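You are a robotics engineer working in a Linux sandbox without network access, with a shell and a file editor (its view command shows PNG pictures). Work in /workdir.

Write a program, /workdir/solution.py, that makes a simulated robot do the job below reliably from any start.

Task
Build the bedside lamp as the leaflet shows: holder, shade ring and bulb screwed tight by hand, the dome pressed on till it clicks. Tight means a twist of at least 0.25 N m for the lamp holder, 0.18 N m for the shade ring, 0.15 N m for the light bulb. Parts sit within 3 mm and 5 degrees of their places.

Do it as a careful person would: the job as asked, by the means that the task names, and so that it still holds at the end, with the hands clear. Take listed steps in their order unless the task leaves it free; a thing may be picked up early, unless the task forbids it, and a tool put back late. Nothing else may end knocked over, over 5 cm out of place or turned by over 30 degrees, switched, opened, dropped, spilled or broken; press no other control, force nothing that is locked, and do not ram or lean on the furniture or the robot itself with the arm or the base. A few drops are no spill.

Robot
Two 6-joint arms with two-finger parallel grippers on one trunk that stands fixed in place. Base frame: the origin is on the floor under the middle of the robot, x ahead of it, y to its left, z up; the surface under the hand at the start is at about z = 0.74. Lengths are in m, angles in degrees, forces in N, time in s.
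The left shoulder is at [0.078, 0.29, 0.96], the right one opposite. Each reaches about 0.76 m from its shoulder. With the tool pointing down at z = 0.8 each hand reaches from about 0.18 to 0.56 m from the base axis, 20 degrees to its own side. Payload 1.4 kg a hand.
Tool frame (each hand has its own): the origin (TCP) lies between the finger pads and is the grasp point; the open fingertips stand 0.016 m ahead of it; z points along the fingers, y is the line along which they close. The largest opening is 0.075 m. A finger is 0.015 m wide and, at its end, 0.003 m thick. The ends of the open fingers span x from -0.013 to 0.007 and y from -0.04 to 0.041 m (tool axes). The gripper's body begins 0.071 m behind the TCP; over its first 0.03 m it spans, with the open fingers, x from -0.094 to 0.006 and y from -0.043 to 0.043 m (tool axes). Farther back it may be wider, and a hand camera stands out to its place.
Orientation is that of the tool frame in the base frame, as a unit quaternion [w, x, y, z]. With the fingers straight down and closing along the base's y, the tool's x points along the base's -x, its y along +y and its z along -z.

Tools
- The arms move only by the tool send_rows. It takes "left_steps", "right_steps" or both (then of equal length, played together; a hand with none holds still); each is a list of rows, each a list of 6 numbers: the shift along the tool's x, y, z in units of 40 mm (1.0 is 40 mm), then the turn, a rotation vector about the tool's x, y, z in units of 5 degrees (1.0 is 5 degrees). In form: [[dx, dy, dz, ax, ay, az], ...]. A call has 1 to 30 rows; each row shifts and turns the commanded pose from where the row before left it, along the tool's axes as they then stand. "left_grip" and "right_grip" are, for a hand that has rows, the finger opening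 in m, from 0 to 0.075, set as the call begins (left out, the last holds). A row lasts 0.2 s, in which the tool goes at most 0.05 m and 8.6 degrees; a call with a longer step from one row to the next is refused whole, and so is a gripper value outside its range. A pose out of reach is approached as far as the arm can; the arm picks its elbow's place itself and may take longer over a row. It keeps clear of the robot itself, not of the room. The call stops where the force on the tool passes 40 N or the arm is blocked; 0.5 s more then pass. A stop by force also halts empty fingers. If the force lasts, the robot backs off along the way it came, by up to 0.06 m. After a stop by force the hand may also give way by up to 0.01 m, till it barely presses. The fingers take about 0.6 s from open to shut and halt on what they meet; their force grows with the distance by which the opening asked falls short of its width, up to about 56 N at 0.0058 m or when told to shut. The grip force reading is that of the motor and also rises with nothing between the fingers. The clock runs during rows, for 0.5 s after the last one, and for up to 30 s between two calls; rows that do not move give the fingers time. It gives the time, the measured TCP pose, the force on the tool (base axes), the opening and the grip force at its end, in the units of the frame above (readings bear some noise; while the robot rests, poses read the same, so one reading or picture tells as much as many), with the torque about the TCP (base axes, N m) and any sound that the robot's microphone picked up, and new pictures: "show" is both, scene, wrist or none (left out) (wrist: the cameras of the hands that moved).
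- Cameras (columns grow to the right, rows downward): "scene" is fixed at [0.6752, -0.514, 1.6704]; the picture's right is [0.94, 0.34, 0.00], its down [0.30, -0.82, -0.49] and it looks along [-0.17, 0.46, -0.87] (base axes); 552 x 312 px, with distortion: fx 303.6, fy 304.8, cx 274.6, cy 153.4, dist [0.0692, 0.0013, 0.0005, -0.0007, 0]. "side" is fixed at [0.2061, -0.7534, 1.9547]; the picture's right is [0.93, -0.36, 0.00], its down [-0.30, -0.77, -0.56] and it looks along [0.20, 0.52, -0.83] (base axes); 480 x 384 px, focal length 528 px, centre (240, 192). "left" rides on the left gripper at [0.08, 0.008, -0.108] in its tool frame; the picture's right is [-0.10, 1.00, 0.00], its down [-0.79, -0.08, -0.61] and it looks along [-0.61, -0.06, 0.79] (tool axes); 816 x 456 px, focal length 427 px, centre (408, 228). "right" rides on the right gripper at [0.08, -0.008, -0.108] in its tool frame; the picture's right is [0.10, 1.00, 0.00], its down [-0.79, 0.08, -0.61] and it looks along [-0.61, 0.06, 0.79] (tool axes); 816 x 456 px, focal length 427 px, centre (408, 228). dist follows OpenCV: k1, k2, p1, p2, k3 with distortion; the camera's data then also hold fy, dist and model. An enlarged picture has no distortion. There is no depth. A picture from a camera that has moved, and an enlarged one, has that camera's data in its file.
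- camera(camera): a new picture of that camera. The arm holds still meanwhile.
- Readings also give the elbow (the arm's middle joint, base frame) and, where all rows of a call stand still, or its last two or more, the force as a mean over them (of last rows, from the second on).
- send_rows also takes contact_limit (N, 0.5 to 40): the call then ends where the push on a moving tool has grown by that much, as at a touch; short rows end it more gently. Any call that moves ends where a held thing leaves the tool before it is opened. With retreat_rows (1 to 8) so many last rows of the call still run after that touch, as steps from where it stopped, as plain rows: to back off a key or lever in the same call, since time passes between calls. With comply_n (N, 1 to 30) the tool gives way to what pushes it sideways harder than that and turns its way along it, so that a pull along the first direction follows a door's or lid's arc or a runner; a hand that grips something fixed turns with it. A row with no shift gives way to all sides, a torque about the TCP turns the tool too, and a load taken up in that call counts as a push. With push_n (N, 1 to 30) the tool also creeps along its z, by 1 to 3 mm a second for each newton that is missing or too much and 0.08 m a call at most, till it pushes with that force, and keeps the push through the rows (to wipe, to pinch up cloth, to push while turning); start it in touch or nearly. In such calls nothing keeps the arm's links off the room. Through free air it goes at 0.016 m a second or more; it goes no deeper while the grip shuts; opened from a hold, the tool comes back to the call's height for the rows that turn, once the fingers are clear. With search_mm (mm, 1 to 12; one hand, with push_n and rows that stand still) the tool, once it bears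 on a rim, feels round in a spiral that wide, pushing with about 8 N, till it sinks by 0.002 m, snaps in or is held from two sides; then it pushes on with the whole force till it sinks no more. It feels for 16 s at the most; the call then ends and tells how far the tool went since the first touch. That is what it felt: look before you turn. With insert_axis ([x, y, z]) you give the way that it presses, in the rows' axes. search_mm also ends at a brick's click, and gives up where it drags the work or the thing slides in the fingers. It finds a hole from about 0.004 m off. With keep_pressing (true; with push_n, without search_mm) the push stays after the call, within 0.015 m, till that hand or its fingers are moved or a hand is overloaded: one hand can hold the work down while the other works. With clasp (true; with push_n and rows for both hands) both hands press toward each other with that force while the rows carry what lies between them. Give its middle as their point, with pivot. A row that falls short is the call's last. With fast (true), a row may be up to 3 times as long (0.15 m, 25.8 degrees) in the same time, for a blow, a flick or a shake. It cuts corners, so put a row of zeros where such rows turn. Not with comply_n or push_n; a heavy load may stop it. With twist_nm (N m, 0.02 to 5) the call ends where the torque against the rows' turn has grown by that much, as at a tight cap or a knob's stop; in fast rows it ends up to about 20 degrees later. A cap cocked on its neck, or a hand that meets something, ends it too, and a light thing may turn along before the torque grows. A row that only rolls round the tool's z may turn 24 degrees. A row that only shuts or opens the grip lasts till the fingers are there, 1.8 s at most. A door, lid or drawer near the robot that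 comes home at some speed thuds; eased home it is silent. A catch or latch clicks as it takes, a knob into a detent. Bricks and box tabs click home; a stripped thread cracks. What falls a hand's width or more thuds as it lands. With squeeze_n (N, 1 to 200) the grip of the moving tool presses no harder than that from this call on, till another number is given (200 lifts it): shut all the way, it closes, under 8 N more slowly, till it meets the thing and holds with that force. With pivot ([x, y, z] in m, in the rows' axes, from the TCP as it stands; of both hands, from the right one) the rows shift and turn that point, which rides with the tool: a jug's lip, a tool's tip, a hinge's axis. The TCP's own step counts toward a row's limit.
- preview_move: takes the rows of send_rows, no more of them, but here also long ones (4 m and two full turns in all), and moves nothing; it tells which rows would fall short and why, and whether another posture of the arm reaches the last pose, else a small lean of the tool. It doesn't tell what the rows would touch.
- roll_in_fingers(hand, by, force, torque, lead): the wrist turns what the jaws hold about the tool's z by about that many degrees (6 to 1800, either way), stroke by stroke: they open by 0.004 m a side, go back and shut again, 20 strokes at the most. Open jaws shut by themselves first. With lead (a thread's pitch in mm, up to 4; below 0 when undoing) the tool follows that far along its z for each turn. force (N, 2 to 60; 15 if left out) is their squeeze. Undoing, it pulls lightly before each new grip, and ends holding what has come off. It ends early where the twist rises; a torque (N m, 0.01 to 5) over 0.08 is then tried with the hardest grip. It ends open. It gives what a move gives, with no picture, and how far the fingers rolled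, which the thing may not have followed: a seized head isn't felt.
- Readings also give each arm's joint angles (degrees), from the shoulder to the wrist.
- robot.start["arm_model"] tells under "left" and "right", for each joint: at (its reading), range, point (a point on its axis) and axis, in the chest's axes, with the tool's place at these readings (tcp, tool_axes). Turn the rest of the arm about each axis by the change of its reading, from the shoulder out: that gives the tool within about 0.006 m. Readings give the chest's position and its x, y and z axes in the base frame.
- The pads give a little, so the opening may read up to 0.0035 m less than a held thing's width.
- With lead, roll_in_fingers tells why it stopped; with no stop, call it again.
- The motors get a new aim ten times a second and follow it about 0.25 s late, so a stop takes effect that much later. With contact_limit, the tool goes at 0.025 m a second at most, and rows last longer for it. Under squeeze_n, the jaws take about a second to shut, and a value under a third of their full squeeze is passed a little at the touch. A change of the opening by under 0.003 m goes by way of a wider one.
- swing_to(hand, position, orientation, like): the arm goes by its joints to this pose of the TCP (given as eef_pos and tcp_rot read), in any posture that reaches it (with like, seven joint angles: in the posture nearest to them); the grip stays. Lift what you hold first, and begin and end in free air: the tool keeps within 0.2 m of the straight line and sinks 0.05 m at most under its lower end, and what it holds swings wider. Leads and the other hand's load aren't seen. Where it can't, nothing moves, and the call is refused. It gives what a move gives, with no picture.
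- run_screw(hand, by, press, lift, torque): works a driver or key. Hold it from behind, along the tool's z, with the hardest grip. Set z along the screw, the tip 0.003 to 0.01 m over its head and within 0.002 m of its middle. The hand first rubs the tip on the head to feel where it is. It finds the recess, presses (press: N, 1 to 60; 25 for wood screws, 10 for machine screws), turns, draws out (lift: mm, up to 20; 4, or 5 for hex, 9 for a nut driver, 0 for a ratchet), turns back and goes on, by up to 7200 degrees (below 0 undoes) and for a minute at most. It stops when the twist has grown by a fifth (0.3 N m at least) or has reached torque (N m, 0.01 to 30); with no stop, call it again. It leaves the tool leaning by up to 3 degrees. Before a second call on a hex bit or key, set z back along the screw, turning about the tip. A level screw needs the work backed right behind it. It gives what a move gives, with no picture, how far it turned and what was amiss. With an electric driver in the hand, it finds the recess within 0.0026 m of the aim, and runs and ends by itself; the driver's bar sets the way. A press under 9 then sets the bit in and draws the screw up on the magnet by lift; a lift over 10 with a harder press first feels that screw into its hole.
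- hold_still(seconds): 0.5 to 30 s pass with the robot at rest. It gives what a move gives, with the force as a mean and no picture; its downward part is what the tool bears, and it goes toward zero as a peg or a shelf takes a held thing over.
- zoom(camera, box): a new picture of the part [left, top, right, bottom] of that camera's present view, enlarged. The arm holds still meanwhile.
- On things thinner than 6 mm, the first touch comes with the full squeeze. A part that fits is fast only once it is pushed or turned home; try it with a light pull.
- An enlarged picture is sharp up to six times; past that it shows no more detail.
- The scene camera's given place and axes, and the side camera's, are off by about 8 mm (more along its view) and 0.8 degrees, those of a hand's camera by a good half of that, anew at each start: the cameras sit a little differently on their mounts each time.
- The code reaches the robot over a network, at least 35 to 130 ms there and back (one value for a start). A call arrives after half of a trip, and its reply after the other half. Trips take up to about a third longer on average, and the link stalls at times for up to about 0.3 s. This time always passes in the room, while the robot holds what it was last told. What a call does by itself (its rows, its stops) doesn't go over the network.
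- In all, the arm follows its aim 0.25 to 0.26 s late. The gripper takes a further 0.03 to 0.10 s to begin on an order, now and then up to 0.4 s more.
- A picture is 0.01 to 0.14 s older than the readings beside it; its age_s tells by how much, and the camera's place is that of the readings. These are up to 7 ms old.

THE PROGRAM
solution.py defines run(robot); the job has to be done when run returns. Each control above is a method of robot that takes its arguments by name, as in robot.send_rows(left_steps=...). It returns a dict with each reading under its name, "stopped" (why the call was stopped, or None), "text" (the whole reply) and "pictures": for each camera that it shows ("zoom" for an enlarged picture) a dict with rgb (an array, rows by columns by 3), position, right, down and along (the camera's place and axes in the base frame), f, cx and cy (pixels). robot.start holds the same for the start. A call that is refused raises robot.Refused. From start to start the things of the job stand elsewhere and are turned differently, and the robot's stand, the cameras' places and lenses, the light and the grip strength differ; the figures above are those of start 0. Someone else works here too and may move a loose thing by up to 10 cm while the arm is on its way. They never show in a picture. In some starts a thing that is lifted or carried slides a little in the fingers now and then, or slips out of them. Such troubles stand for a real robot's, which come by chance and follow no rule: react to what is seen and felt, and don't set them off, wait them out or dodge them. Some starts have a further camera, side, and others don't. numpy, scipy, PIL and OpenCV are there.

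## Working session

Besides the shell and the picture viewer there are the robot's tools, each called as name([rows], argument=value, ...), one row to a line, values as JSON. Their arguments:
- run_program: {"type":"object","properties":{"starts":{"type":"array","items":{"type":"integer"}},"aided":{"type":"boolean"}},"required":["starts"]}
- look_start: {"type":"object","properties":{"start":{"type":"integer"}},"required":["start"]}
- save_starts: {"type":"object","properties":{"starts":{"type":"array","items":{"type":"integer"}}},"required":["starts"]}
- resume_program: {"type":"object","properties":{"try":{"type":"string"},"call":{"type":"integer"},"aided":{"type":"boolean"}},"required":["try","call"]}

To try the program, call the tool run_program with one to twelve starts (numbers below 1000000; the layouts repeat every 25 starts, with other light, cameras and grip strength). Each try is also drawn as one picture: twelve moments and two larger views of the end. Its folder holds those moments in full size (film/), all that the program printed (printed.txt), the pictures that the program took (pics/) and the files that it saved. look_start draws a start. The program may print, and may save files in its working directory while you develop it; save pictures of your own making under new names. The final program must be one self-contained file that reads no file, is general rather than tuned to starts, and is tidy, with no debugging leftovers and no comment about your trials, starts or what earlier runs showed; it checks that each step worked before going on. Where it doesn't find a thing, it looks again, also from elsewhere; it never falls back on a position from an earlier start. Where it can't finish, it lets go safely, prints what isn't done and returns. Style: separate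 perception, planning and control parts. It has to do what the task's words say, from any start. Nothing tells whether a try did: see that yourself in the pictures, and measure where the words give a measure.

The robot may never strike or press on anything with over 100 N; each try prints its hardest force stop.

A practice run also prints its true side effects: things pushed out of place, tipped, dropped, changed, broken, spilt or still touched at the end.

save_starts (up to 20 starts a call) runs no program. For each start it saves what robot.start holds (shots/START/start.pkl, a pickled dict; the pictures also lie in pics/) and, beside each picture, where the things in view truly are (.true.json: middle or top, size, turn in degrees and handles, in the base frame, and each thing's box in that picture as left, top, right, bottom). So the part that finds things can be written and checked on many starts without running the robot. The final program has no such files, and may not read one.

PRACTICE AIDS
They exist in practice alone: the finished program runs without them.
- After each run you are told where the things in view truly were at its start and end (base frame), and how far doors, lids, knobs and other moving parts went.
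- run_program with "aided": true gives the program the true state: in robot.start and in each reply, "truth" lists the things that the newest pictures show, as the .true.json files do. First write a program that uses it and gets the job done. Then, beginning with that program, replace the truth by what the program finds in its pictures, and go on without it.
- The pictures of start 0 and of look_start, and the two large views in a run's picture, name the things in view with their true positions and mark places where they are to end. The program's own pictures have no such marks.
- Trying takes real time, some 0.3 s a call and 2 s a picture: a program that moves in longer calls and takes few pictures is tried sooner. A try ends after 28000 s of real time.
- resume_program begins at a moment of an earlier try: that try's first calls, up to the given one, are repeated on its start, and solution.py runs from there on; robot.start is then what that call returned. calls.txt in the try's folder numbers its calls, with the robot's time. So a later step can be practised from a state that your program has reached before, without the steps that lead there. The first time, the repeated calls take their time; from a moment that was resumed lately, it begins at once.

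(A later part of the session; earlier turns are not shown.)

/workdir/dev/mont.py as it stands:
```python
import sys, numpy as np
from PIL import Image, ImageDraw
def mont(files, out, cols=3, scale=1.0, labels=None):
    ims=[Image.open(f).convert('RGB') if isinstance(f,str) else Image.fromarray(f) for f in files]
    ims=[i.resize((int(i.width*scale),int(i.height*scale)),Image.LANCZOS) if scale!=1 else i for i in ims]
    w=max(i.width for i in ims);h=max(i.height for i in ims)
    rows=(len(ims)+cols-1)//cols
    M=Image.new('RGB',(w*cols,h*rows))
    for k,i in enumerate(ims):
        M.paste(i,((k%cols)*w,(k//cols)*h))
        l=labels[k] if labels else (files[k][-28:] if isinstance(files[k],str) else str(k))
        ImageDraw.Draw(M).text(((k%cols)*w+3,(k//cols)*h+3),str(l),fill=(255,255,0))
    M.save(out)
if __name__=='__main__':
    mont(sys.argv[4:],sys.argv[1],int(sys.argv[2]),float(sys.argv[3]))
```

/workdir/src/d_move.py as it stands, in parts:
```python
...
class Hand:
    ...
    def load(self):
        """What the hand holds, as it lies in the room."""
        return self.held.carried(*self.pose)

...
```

```bash
cd /workdir; ls shots/11 shots/11/pics; python - <<'E'
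import json
d=json.load(open('/workdir/shots/11/pics/000_scene.true.json')) if 1 else 0
print(type(d))
for t in (d if isinstance(d,list) else d['things']): print({k:v for k,v in t.items() if k in('name','centre','foot_top_z','size')})
E
ls dev; ls runs | tail -20
```

```text
shots/11:
pics
start.pkl

shots/11/pics:
000_left.json
000_left.png
000_left.true.json
000_right.json
000_right.png
000_right.true.json
000_scene.json
000_scene.png
000_scene.true.json
000_side.json
000_side.png
000_side.true.json
<class 'dict'>
{'name': 'lamp foot', 'centre': [0.706, -0.009, 0.811], 'size': [0.116, 0.116, 0.142], 'foot_top_z': [0.74, 0.882]}
{'name': 'foot cover', 'centre': [0.736, 0.223, 0.757], 'size': [0.125, 0.125, 0.034], 'foot_top_z': [0.74, 0.774]}
{'name': 'brass collar', 'centre': [0.469, 0.301, 0.745], 'size': [0.03, 0.03, 0.011], 'foot_top_z': [0.74, 0.751]}
{'name': 'wooden sleeve', 'centre': [0.583, 0.156, 0.76], 'size': [0.024, 0.024, 0.04], 'foot_top_z': [0.74, 0.78]}
{'name': 'green bead', 'centre': [0.522, 0.025, 0.752], 'size': [0.04, 0.04, 0.024], 'foot_top_z': [0.74, 0.764]}
{'name': 'brass collar', 'centre': [0.456, 0.393, 0.745], 'size': [0.03, 0.03, 0.011], 'foot_top_z': [0.74, 0.751]}
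{'name': 'dark spacer', 'centre': [0.452, 0.073, 0.745], 'size': [0.044, 0.044, 0.01], 'foot_top_z': [0.74, 0.75]}
{'name': 'lamp shade', 'centre': [0.739, -0.242, 0.76], 'size': [0.14, 0.14, 0.04], 'foot_top_z': [0.74, 0.78]}
{'name': 'lamp holder', 'centre': [0.51, -0.098, 0.762], 'size': [0.046, 0.046, 0.044], 'foot_top_z': [0.74, 0.784]}
{'name': 'shade ring', 'centre': [0.548, -0.186, 0.748], 'size': [0.051, 0.051, 0.016], 'foot_top_z': [0.74, 0.756]}
{'name': 'light bulb', 'centre': [0.421, -0.213, 0.783], 'size': [0.045, 0.045, 0.076], 'foot_top_z': [0.745, 0.821]}
{'name': 'opal dome', 'centre': [0.509, -0.352, 0.778], 'size': [0.14, 0.136, 0.076], 'foot_top_z': [0.74, 0.816]}
{'name': 'bulb stand', 'centre': [0.421, -0.213, 0.751], 'size': [0.054, 0.054, 0.023], 'foot_top_z': [0.74, 0.763]}
__pycache__
an1.py
an2.py
an3.py
an4.py
an5.py
an6.py
an7.py
an8.py
an9.py
base.py
cal.pkl
cal1.py
cal2.py
cal3.py
col1.py
cv
dbg1.py
det1.py
det2.py
ed.py
exp.py
exp_screw.py
exp_stack.py
exp_survey.py
f2.py
f3.py
far.py
fing.py
fitprof.py
harness.py
kd1.py
kin.py
lay.py
lay2.py
lay3.py
lib0.py
load.py
mock.py
mont.py
mounts.pkl
mounts12.pkl
mounts6.pkl
plot.py
prof2.py
refine.py
sh1.py
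sh2.py
sight12.pkl
sight6.pkl
site.py
src_old1
surv.py
surv2.py
t1.py
t2.py
t3.py
t4.py
t5.py
ti1.py
truth.py
vis.py
039_start24
039_start4
039_start5
039_start6
040_start0
040_start1
040_start2
040_start3
041_start10
041_start11
041_start13
041_start17
041_start18
041_start19
041_start24
041_start4
041_start5
041_start6
041_start8
041_start9
```

```bash
cd /workdir; rm -f view/a.png; python dev/mont.py view/a.png 4 0.8 $(for s in $(seq 0 24); do ls shots/$s/pics/*scene.png; done)
```

```text
(no output)
```

View /workdir/view/a.png

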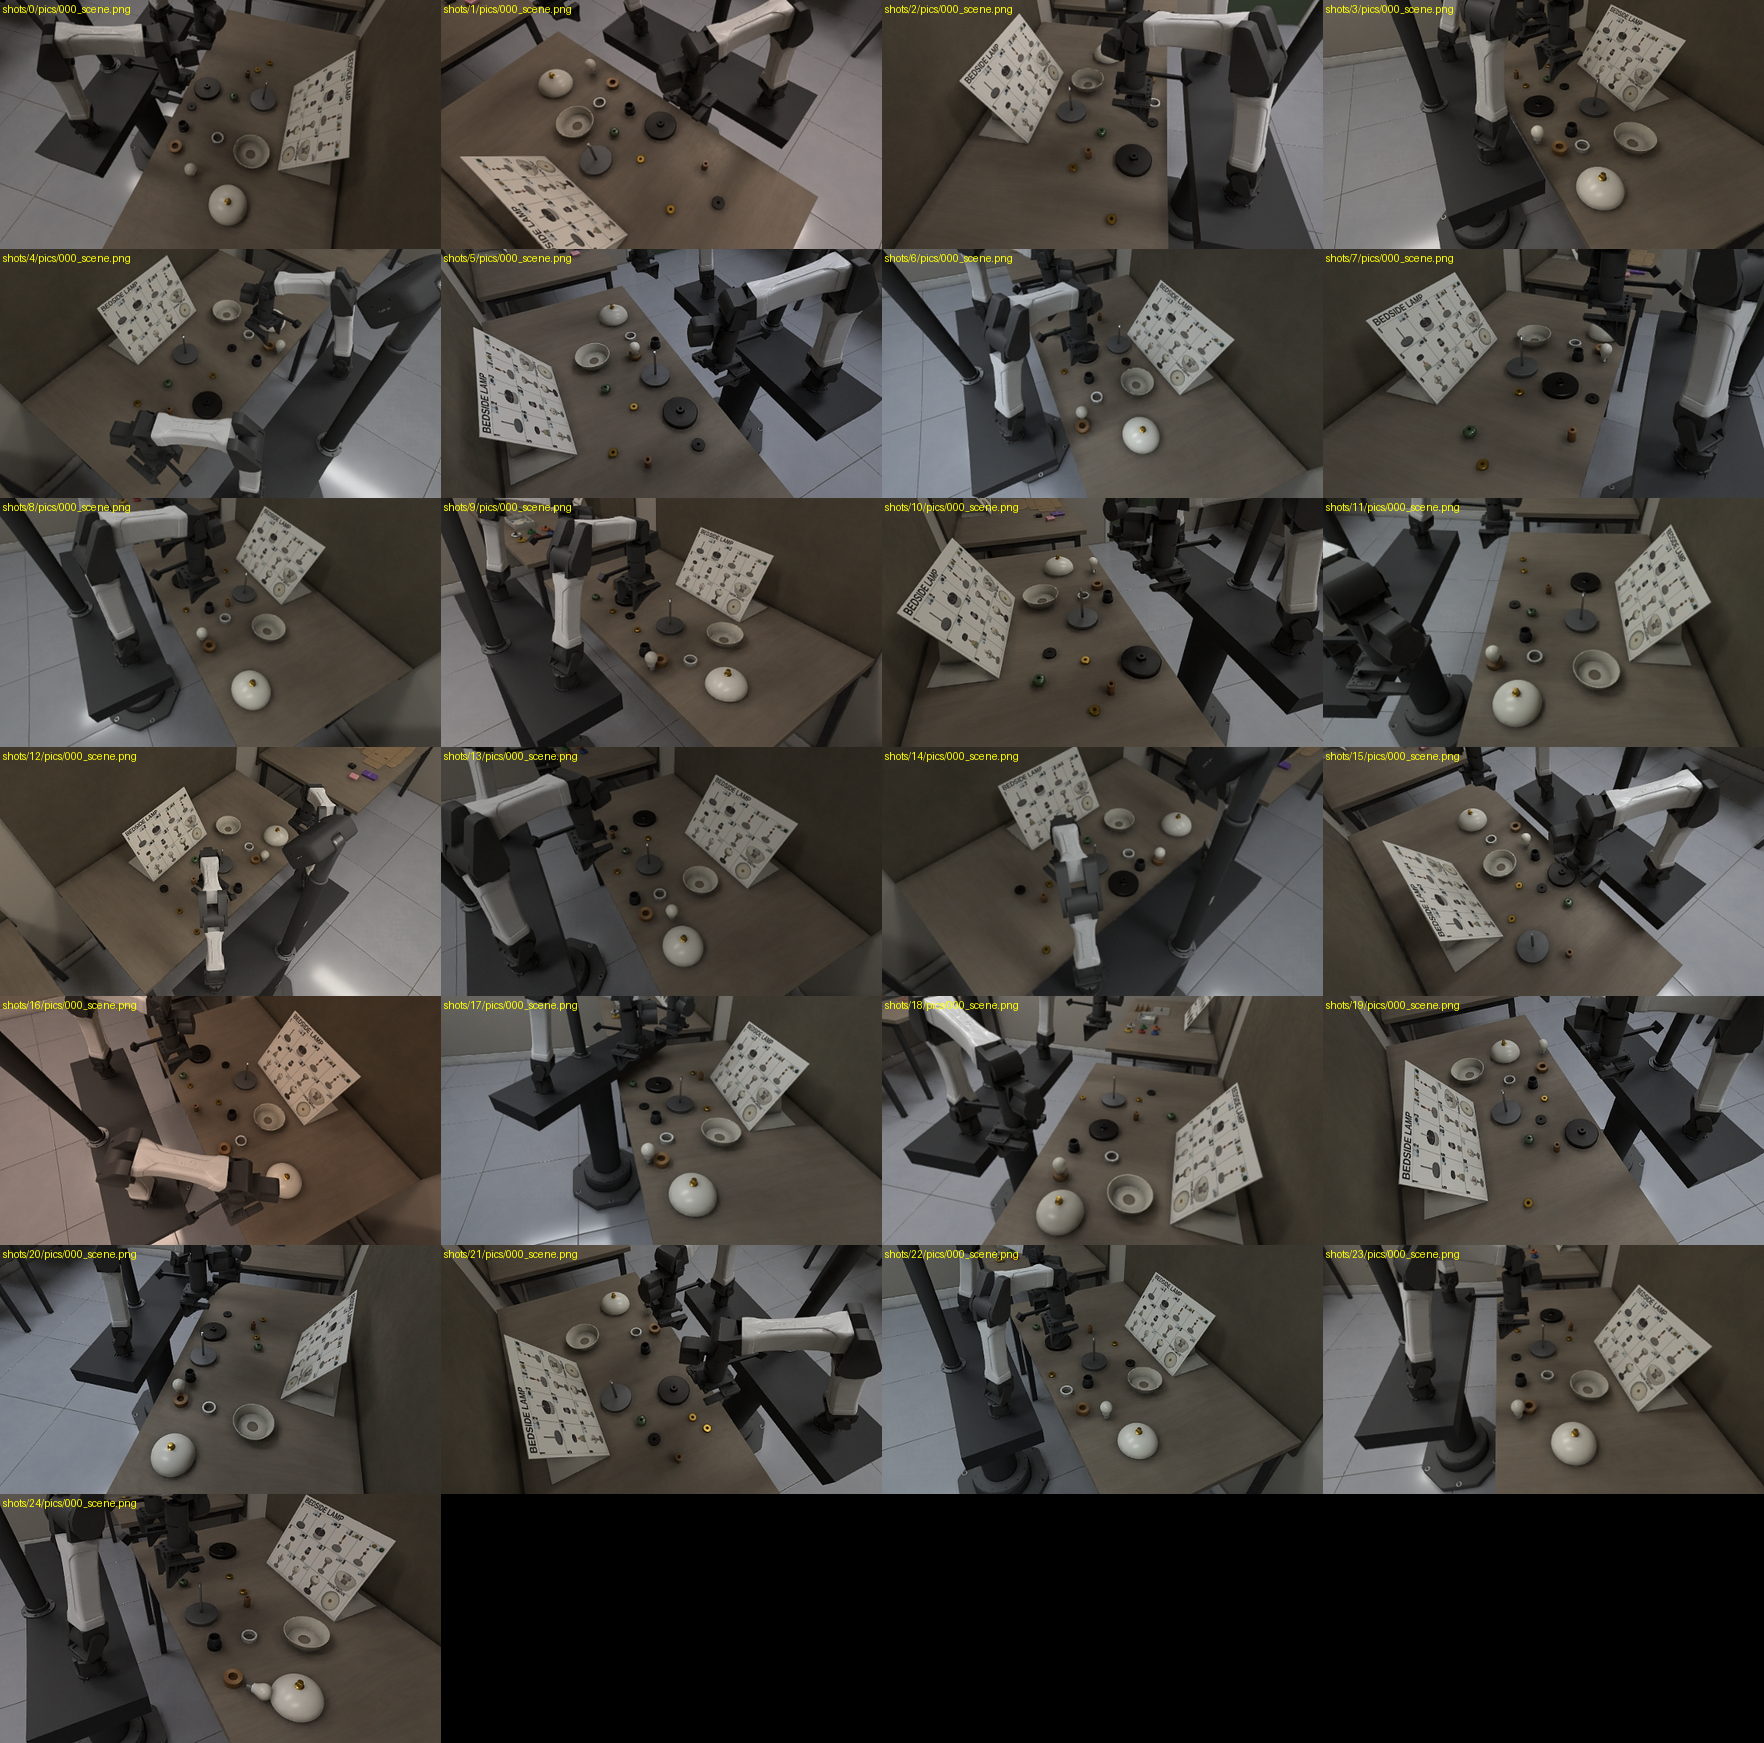

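```bash
cd /workdir; cut -c1-260 runs/041_start11/log.txt | grep -vE "^    view|^  inhand|^  settled" | head -120
```

```text
scene ['cover', 'bead', 'collar', 'foot', 'spacer', 'sleeve', 'ring', 'collar', 'holder', 'dome', 'shade', 'bulb'] missing ['stand']
  CREEP right [-0.1 -0.2  0.   0.3 -0.1  0.   0.1]
credit [('cover', np.float64(0.99)), ('bead', np.float64(0.87)), ('collar', np.float64(0.82)), ('foot', np.float64(0.99)), ('spacer', np.float64(0.86)), ('sleeve', np.float64(0.84)), ('ring', np.float64(0.92)), ('collar', np.float64(0.78)), ('holder', np.float
STOCK missing [] cover[-10.8   0.4   0. ] bead[-10.5   0.7   0. ] collar[-10.8  -1.1   0. ] spacer[-9.8  0.8  0. ] sleeve[-11.1  -0.1   0. ] ring[-9.9  1.6  0. ] collar[-11.    0.1   0. ] holder[-9.3  0.8  0. ] dome[-9.9  1.3  0. ] shade[-10.7   1.7   0. ] bul
DRAG left [696.4  -7.8 740. ] [586.4 -37.8 740. ] 9
  CREEP right [-0.2  0.2  0.  -0.7 -0.1  0.1  0.1]
REACH foot left cost 2.4 q [25.8 62.1 53.6  2.7 89.   1.6] t 120.2
  refit foot [ 1.6 -0.7 -0.6] 0.92 62
  refit foot [-0.4 -0.4  0.9] 0.87 90
  at [-0.5  0.1  1. ] t 127.8 F [-7.0, 2.7, 1.7] M [0.03, -0.06, -0.01] gap 0.0315 
  dragged [10.9 -0.8  0. ] 1.13 [-2.7  0.9] [ 0.2 -1.3  1.1  2.5 -0.5 -0.1] t 132.0 F [12.3, -4.6, -3.6] M [0.05, 0.08, -0.07] gap 0.0092  foot [705.  -8. 740.] tilt 1 yaw -26.0
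  dragged [ 9.  17.1  0. ] 0.63 [-0.8  0.2] [ 1.3 -1.  -0.   3.9 -2.1 -0.8] t 134.2 F [12.7, -3.1, -2.8] M [-0.2, 0.06, 0.01] gap 0.0092  foot [684.   1. 740.] tilt 0 yaw -21.0
  dragged [11.1 22.1  0. ] 1.73 [-0.3 -0.9] [ 2.9 -0.9  0.1  3.3 -3.7 -0.8] t 136.7 F [11.8, 0.2, -2.4] M [-0.29, -0.05, 0.12] gap 0.0093  foot [667.  -2. 740.] tilt 1 yaw -15.0
  dragged [3.7 7.  0. ] 2.26 [-0.6 -1.2] [ 3.  -0.7  0.2  2.8 -5.1 -0.3] t 139.0 F [10.3, 2.8, -2.0] M [-0.19, 0.03, 0.04] gap 0.0093  foot [650. -17. 739.] tilt 1 yaw -16.0
  dragged [ 0.6 -0.   0. ] 1.52 [-0.2 -0.5] [ 2.9 -0.7  0.6  2.2 -5.1  0.2] t 141.3 F [11.6, 0.4, -1.8] M [-0.04, 0.21, -0.07] gap 0.0092  foot [627. -34. 740.] tilt 1 yaw -18.0
  dragged [-2.6 -5.5  0. ] 1.38 [-0.4 -0.5] [ 2.5 -0.6  0.7  2.1 -4.7  0.9] t 142.8 F [10.7, -0.1, -1.5] M [0.02, 0.24, -0.1] gap 0.0092  foot [613. -40. 740.] tilt 1 yaw -19.0
  dragged [-2.3 -7.   0. ] 1.3 [-0.6 -0.1] [ 2.  -0.6  0.6  2.5 -3.8  1.5] t 144.1 F [10.0, -0.9, -3.7] M [0.13, 0.12, -0.17] gap 0.0093  foot [603. -42. 740.] tilt 1 yaw -19.0
  dragged [-3.  -7.6  0. ] 0.61 [-0.3  0.2] [ 1.6 -0.7  0.7  2.7 -2.6  1.8] t 145.6 F [9.6, -1.6, -3.1] M [0.15, -0.09, -0.19] gap 0.0093  foot [592. -43. 740.] tilt 0 yaw -21.0
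  dragged [-3.7 -7.7  0. ] 0.16 [-0.2  0.2] [ 0.9 -0.7  0.7  2.9 -1.5  2.1] t 147.0 F [9.7, -5.2, -4.1] M [0.26, -0.3, -0.22] gap 0.0093  foot [592. -43. 740.] tilt 0 yaw -20.0
  lamp [ 1.7  1.6 -0.6] 0.8 69
  foot [584.4 -43.9 740. ] foot [592. -43. 740.] tilt 0 yaw -21.0
REACH cover left cost 0.6 q [ 6.2 61.  60.1  7.5 89.2  0.1] t 160.4
  refit cover [ 0.1 -0.4 -0.5] 0.93 229
  refit cover [ 0.2  0.5 -0.1] 0.92 291
  at [-0.1 -0.4  1. ] t 170.8 F [-2.7, 0.1, 1.4] M [0.01, 0.06, 0.07] gap 0.0484 
  up [ 2.7  0.1 39.9] strain [ 0.1 -1.3 -0.  -1.2 -0.  -0. ] t 178.7 F [2.8, -0.1, -4.1] M [0.0, 0.09, 0.02] gap 0.0252 
MATE cover [32.9 49.4 62.9 16.5 89.3  0.4]
  CREEP left [ 0.1 -0.1  0.   0.2  0.   0.   0. ]
  CREEP left [-0.1  0.   0.   0.1  0.5 -0.1  0.3]
  sunk [ 0.7  0.2 -4.8] t 238.1 F [-1.1, 1.1, -0.1] M [0.01, 0.04, 0.04] gap 0.0252 
  down [ 0.3 -1.  -0.3] t 241.8 F [0.2, -0.1, 1.4] M [0.07, 0.0, 0.01] gap 0.0252  cover [592. -44. 825.] tilt 0 yaw -164.0
  down [-0.8 -1.5  0. ] t 245.1 F [0.2, -0.7, -0.5] M [0.05, 0.05, 0.05] gap 0.0252  cover [591. -44. 786.] tilt 0 yaw -164.0
  down [-0.4 -0.7  0.8] t 248.4 F [0.2, -1.5, 1.3] M [0.01, 0.07, -0.01] gap 0.0252  cover [591. -43. 749.] tilt 0 yaw -164.0
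  drop 4.0
  lamp [-1.8  1.1 -0.3] 0.93 261
  height cover (array([ 1.2, -0.8, -0.2]), np.float64(0.95), 202) 0.91 54
SEAT cover -0.18 t 253.8 foot [592. -43. 740.] tilt 0 yaw -21.0; cover [591. -43. 742.] tilt 0 yaw -164.0
  CREEP right [ 0.   0.1  0.  -0.2  0.1  0.   0. ]
REACH collar left cost 0.6 q [-13.6  16.8 136.8 -15.2  89.9   0.4] t 262.7
  refit collar [ 1.2 -0.4 -0.9] 0.95 166
  refit collar [ 0.1 -0.1 -0. ] 0.89 178
  at [-1.3 -0.2  0.8] t 274.5 F [-7.7, -4.1, 10.4] M [0.17, 0.18, 0.2] gap 0.0518 
  up [-5.3 -1.2 32.5] strain [-0.2 -0.1 -0.3 -0.7 -0.4 -0.1] t 280.1 F [-1.1, 0.6, -2.8] M [0.02, -0.03, -0.02] gap 0.0287 
MATE collar [32.9 60.  39.7 37.6 89.   0.6]
  sunk [ -0.9   0.8 -10.1] t 303.0 F [-4.4, 2.4, -1.4] M [-0.01, 0.01, -0.01] gap 0.0287 
  down [-0.1 -0.1 -3.7] t 306.3 F [7.6, -4.2, 0.4] M [-0.03, 0.07, -0.01] gap 0.0287  collar [469. 301. 740.] tilt 0 yaw -169.0; collar [591. -43. 837.] tilt 1 yaw 139.0
  down [ 0.6 -1.   7. ] t 309.0 F [0.8, -0.8, 1.4] M [0.06, 0.04, -0.06] gap 0.0287  collar [469. 301. 740.] tilt 0 yaw -169.0; collar [592. -44. 817.] tilt 0 yaw 139.0
  down [ 0.5 -1.1  1.1] t 312.3 F [-0.3, 0.6, 0.6] M [0.06, 0.03, 0.06] gap 0.0287  collar [469. 301. 740.] tilt 0 yaw -169.0; collar [592. -44. 782.] tilt 1 yaw 139.0
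  drop 5.0
  lamp [ 0.6 -0.7  0.3] 0.76 362
  height collar (array([ 0.3, -0.4,  0.4]), np.float64(0.89), 161) 0.81 204
SEAT collar 0.38 t 317.8 foot [592. -43. 740.] tilt 0 yaw -21.0; collar [469. 301. 740.] tilt 0 yaw -169.0; collar [592. -44. 776.] tilt 0 yaw 139.0
REACH sleeve left cost 0.0 q [15.1 45.  81.3 23.1 89.   0.2] t 324.1
  refit sleeve [ 0.3 -0.2 -0.3] 0.93 173
  refit sleeve [ 0.2 -0.2  0.4] 0.88 205
  at [-2.2  0.7 -2.8] t 336.9 F [-4.8, 1.6, 0.5] M [-0.06, 0.0, -0.01] gap 0.046 
  up [-0.8 -0.  34.2] strain [ 0.2 -0.3 -0.8 -0.   0.2  0.1] t 342.2 F [-0.2, -0.1, -3.3] M [0.01, -0.03, 0.04] gap 0.023 
DRAG left [583.3 -43.5 740. ] [333.3  86.5 740. ] 37
  CREEP left [ 0.  -0.1  0.  -0.2  0.   0.   0.1]
  CREEP right [-0.1 -0.1  0.   0.2  0.   0.   0. ]
REACH foot left cost 0.6 q [30.4 53.5 66.  15.3 78.6 -9.8] t 375.8
  refit foot [-0.9  0.1 -0.3] 0.83 328
  refit foot [-0.9  1.2  0.5] 0.75 374
  at [ 0.8 -0.4 -0.3] t 384.1 F [-1.2, 1.4, 1.0] M [0.05, 0.04, -0.01] gap 0.032 
TROUBLE sleeve the fingers missed the foot t 386.1 367.9 ['build:2108', 'perform:2056', 'bring_near:1828', 'drag:1855', 'take:1755']
  lamp [-2.5  1.5 -0.2] 0.91 204
  lamp [-0.1  1.  -0. ] 0.89 27
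  lamp [0.4 0.2 0.2] 0.89 172
  lamp [-0.4  0.3 -0.7] 0.88 280
  lamp [ 0.2 -0.1 -0.1] 0.91 110
  lamp [ 0.9 -1.2 -0.1] 0.89 255
  lamp [ 0.8  0.5 -0.4] 0.9 82
  lamp [-0.9 -0.6 -0.1] 0.9 68
  lamp [-0.   1.2 -0.1] 0.9 67
  lamp [ 1.2 -0.9 -0.8] 0.84 275
  lamp [-0.1 -0.1 -0.5] 0.86 189
  lamp [-0.9  1.5 -0.5] 0.85 233
credit [('bead', np.float64(0.79)), ('spacer', np.float64(0.83)), ('ring', np.float64(0.91)), ('collar', np.float64(0.79)), ('holder', np.float64(0.86)), ('dome', np.float64(1.02)), ('shade', np.float64(0.62)), ('bulb', np.float64(0.91)), ('stand', np.float64(
STOCK missing [] bead[-10.1   0.8   0. ] spacer[-9.7  0.9  0. ] ring[-9.7  1.2  0. ] collar[-11.1   1.4   0. ] holder[-9.1  0.4  0. ] dome[-9.3  0.6  0. ] shade[-10.    1.9   0. ] bulb[-9.5  0.   0. ] stand[-9.9  1.2  0. ] sleeve[-163.  234.    0.] foot[-124.3
DRAG left [581.7 -41.1 740. ] [321.7  68.9 740. ] 37
  CREEP right [-0.1  0.1  0.  -0.3  0.1  0.   0. ]
REACH foot left cost 1.8 q [ 27.   49.3  74.7   6.7  65.9 -18.2] t 489.3
  refit foot [ 1.  -4.3 -1.8] 0.72 193
  refit foot [-1.   0.9  1.2] 0.69 295
  at [-0.7  0.1 -0.2] t 498.1 F [-5.2, 2.7, 0.8] M [-0.04, -0.05, -0.03] gap 0.0321 
  dragged [-9.5 -2.5  0. ] -0.14 [ 1.1 -0.6] [-0.3  0.6 -0.5 -1.4  0.2  0.5] t 501.9 F [-9.0, 4.7, 3.5] M [0.19, -0.34, 0.07] gap 0.0096  foot [592. -43. 740.] tilt 0 yaw -21.0
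  dragged [-14.7  -7.8   0. ] 0.08 [ 2.1 -0.1] [-1.1  1.1 -0.6 -3.5  1.4  0.5] t 503.8 F [-13.0, 3.2, 4.8] M [0.47, -0.43, 0.13] gap 0.0097  foot [595. -49. 740.] tilt 1 yaw -14.0
  dragged [-16.9 -17.7   0. ] -2.71 [2.3 2. ] [-2.   0.8 -0.7 -3.5  4.8 -0.1] t 506.6 F [-10.8, 0.9, 4.0] M [0.18, -0.33, 0.03] gap 0.0096  foot [600. -55. 739.] tilt 1 yaw -7.0
  dragged [-19.4 -27.3   0. ] -2.57 [2.1 2.1] [-4.   0.3 -0.6 -3.4  7.4 -1.3] t 509.7 F [-11.9, -3.0, 1.3] M [0.1, -0.08, -0.03] gap 0.0096  foot [609. -44. 739.] tilt 1 yaw -7.0
  dragged [-2.1 -4.9  0. ] -4.18 [0.8 0.8] [-4.4  0.  -0.8 -2.3  7.1 -2.9] t 513.0 F [-12.7, -6.0, 1.5] M [0.01, -0.02, 0.17] gap 0.0096  foot [633.  -6. 740.] tilt 0 yaw -4.0
  dragged [6.4 8.3 0. ] -3.51 [-0.2  0.6] [-3.4 -0.6 -0.6 -1.4  7.3 -2.8] t 514.9 F [4.4, -10.2, -1.7] M [-0.11, 0.12, 0.08] gap 0.0096  foot [641.  18. 740.] tilt 0 yaw -5.0
  dragged [6.6 0.9 0. ] -3.43 [-1.4 -0.1] [-3.2 -1.3 -0.3  0.1  6.5 -2.5] t 516.4 F [5.7, -9.0, -4.0] M [-0.18, 0.06, 0.06] gap 0.0096  foot [641.  20. 740.] tilt 0 yaw -5.0
  dragged [6.5 9.9 0. ] -3.22 [-1.1 -1.8] [-2.9 -1.4 -0.3  0.4  4.2 -1.6] t 518.4 F [9.4, -9.7, -4.2] M [-0.06, 0.1, 0.11] gap 0.0096  foot [642.  50. 740.] tilt 0 yaw -5.0
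  dragged [3.4 4.5 0. ] -3.23 [-0.8 -1. ] [-2.8 -1.6 -0.3  0.5  3.1 -0.7] t 519.7 F [6.8, -9.1, -4.8] M [-0.02, -0.07, 0.09] gap 0.0096  foot [640.  55. 740.] tilt 0 yaw -6.0
  dragged [ 0.6 -0.5  0. ] -3.34 [0.1 0.1] [-2.8 -2.   0.1  0.6  3.  -0.6] t 521.3 F [9.5, -9.6, -4.5] M [-0.04, -0.05, -0.05] gap 0.0096  foot [637.  60. 740.] tilt 0 yaw -8.0
  dragged [2.4 7.5 0. ] -2.97 [0.2 0. ] [-2.1 -2.  -0.2  1.   2.6 -0.8] t 523.4 F [8.2, -6.8, -5.9] M [-0.03, 0.14, 0.07] gap 0.0096  foot [629.  89. 740.] tilt 0 yaw -7.0
  dragged [3.8 4.5 0. ] -2.87 [-0.1 -0.3] [-1.9 -2.3  0.2  1.1  1.7 -0.8] t 525.1 F [9.0, -6.5, -5.1] M [-0.07, 0.1, 0.15] gap 0.0096  foot [621. 107. 740.] tilt 0 yaw -7.0
  dragged [3.  8.1 0. ] -2.78 [-0.6 -1.1] [-1.5 -2.2 -0.2  1.6  0.4 -0.5] t 526.7 F [10.7, -6.1, -6.3] M [-0.1, 0.17, 0.06] gap 0.0096  foot [610. 121. 740.] tilt 0 yaw -7.0
  dragged [2.8 8.6 0. ] -2.65 [-0.6 -1.3] [-1.2 -2.1 -0.7  1.9 -0.8  0.1] t 528.2 F [10.6, -4.4, -6.8] M [0.02, 0.13, 0.07] gap 0.0096  foot [600. 131. 740.] tilt 0 yaw -8.0
  dragged [3. 6. 0.] -2.6 [-0.4 -1.1] [-1.  -2.2 -0.6  1.9 -1.7  0.4] t 529.7 F [9.0, -3.5, -7.2] M [0.02, 0.04, 0.07] gap 0.0096  foot [590. 139. 740.] tilt 0 yaw -8.0
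  dragged [0.8 3.7 0. ] -2.28 [-0.  -0.6] [-0.8 -2.2 -0.6  1.8 -2.1  0.5] t 531.2 F [9.5, -3.9, -7.7] M [0.05, 0.06, 0.0] gap 0.0096  foot [578. 147. 740.] tilt 0 yaw -9.0
  dragged [-1.  1.  0.] -2.61 [ 0.4 -0.3] [-0.8 -2.3 -0.4  1.2 -2.   0.8] t 532.6 F [8.4, -3.6, -8.5] M [0.05, 0.0, 0.03] gap 0.0096  foot [567. 154. 740.] tilt 0 yaw -10.0
  dragged [-2.1 -1.1  0. ] -2.62 [0.7 0.1] [-0.9 -2.4 -0.3  0.9 -1.8  0.6] t 534.1 F [8.9, -3.6, -7.8] M [0.02, 0.03, 0.05] gap 0.0096  foot [556. 162. 740.] tilt 0 yaw -10.0
  dragged [-0.3  1.7  0. ] -2.6 [ 0.7 -0.1] [-0.8 -2.5 -0.1  0.5 -1.8  0.5] t 536.2 F [8.9, -3.8, -8.8] M [-0.01, 0.05, 0.04] gap 0.0096  foot [538. 175. 740.] tilt 0 yaw -10.0
  dragged [-1.8  4.1  0. ] -2.47 [ 0.5 -0.4] [-0.5 -2.4 -0.4  0.5 -2.1  0.3] t 538.1 F [8.4, -2.7, -9.0] M [0.0, 0.16, 0.03] gap 0.0096  foot [516. 188. 740.] tilt 0 yaw -10.0
  dragged [-1.   3.8  0. ] -2.4 [ 0.4 -0.7] [-0.5 -2.3 -0.7  0.6 -2.9  0.1] t 539.8 F [8.1, -2.6, -9.0] M [-0.05, 0.09, 0.1] gap 0.0096  foot [497. 198. 740.] tilt 0 yaw -9.0
  dragged [3.1 4.7 0. ] -2.36 [-0.  -0.9] [-0.3 -2.5 -0.2  0.4 -3.7  0.3] t 541.5 F [8.1, -0.4, -9.3] M [-0.08, 0.05, 0.06] gap 0.0096  foot [491. 198. 740.] tilt 0 yaw -10.0
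  dragged [-0.1  4.6  0. ] -2.23 [-0.1 -0.8] [-0.1 -2.4 -0.5  0.4 -4.3  0.5] t 543.2 F [7.9, 0.4, -9.4] M [0.01, 0.03, -0.01] gap 0.0096  foot [478. 199. 740.] tilt 0 yaw -10.0
  dragged [-0.7  5.2  0. ] -2.13 [ 0.3 -0.7] [ 0.2 -2.3 -0.5 -0.1 -4.7  0.7] t 545.3 F [7.1, 1.3, -10.1] M [0.0, 0.05, 0.0] gap 0.0096  foot [458. 200. 740.] tilt 0 yaw -10.0
  dragged [-1.6  3.2  0. ] -1.94 [ 0.3 -0.4] [ 0.4 -2.2 -0.8 -0.1 -5.   0.7] t 547.3 F [8.0, 1.9, -9.5] M [-0.01, 0.07, -0.11] gap 0.0096  foot [437. 198. 740.] tilt 0 yaw -10.0
  dragged [-2.9  1.5  0. ] -1.73 [ 0.8 -0.4] [ 0.4 -2.1 -0.8 -1.  -5.1  0.7] t 549.2 F [6.0, 1.8, -10.3] M [0.08, -0.05, -0.02] gap 0.0096  foot [416. 196. 740.] tilt 0 yaw -10.0
  dragged [-3.8 -0.2  0. ] -1.67 [ 0.8 -0.3] [ 0.3 -1.9 -0.8 -1.9 -5.1  0.8] t 550.7 F [5.7, 0.4, -11.1] M [0.08, 0.0, 0.02] gap 0.0096  foot [405. 194. 740.] tilt 0 yaw -11.0
  dragged [-1.7  3.   0. ] -1.37 [ 0.4 -0.4] [ 0.6 -1.8 -0.8 -2.5 -5.   1. ] t 552.6 F [6.0, 2.9, -10.4] M [-0.02, -0.01, -0.09] gap 0.0096  foot [387. 188. 739.] tilt 1 yaw -11.0
  dragged [-2.1  2.3  0. ] -1.64 [ 0.  -0.6] [ 0.8 -1.6 -0.9 -3.1 -4.8  1.9] t 554.5 F [6.5, 2.9, -10.6] M [0.11, -0.12, -0.11] gap 0.0096  foot [366. 177. 737.] tilt 2 yaw -11.0
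  dragged [-1.9  2.3  0. ] -1.95 [ 0.3 -0.7] [ 0.7 -1.5 -1.  -3.4 -5.   2. ] t 556.0 F [4.4, 2.7, -9.8] M [0.1, -0.14, -0.17] gap 0.0096  foot [356. 167. 737.] tilt 2 yaw -11.0
  dragged [-0.2  2.6  0. ] -2.45 [ 0.1 -0.8] [ 0.7 -1.6 -1.  -3.4 -5.4  2.1] t 557.4 F [4.9, 3.2, -9.4] M [0.21, -0.18, -0.09] gap 0.0096  foot [348. 158. 736.] tilt 3 yaw -11.0
  dragged [-3.8  2.8  0. ] -2.88 [ 0.3 -0.9] [ 0.7 -1.4 -1.3 -4.1 -5.4  2.8] t 559.3 F [5.0, 2.5, -7.7] M [0.44, -0.25, -0.07] gap 0.0096  foot [334. 138. 736.] tilt 3 yaw -11.0
  dragged [-0.6  3.2  0. ] -3.36 [ 0.2 -0.9] [ 0.9 -1.6 -1.1 -4.7 -5.1  3.7] t 561.2 F [1.9, 5.7, -1.5] M [0.38, -0.29, -0.16] gap 0.0096  foot [327. 118. 735.] tilt 3 yaw -10.0
  dragged [-4.7  1.7  0. ] -3.35 [ 0.5 -0.6] [ 0.5 -1.5 -1.7 -4.6 -5.5  3.4] t 562.9 F [-1.9, 4.8, -3.4] M [0.57, -0.37, 0.03] gap 0.0096  foot [323. 107. 736.] tilt 3 yaw -10.0
  dragged [-2.   5.1  0. ] -2.83 [ 0.8 -0.5] [ 0.8 -1.3 -2.  -5.1 -5.7  2.9] t 564.4 F [-3.8, 9.8, -0.7] M [0.4, -0.37, -0.08] gap 0.0097  foot [326. 101. 737.] tilt 2 yaw -7.0
```

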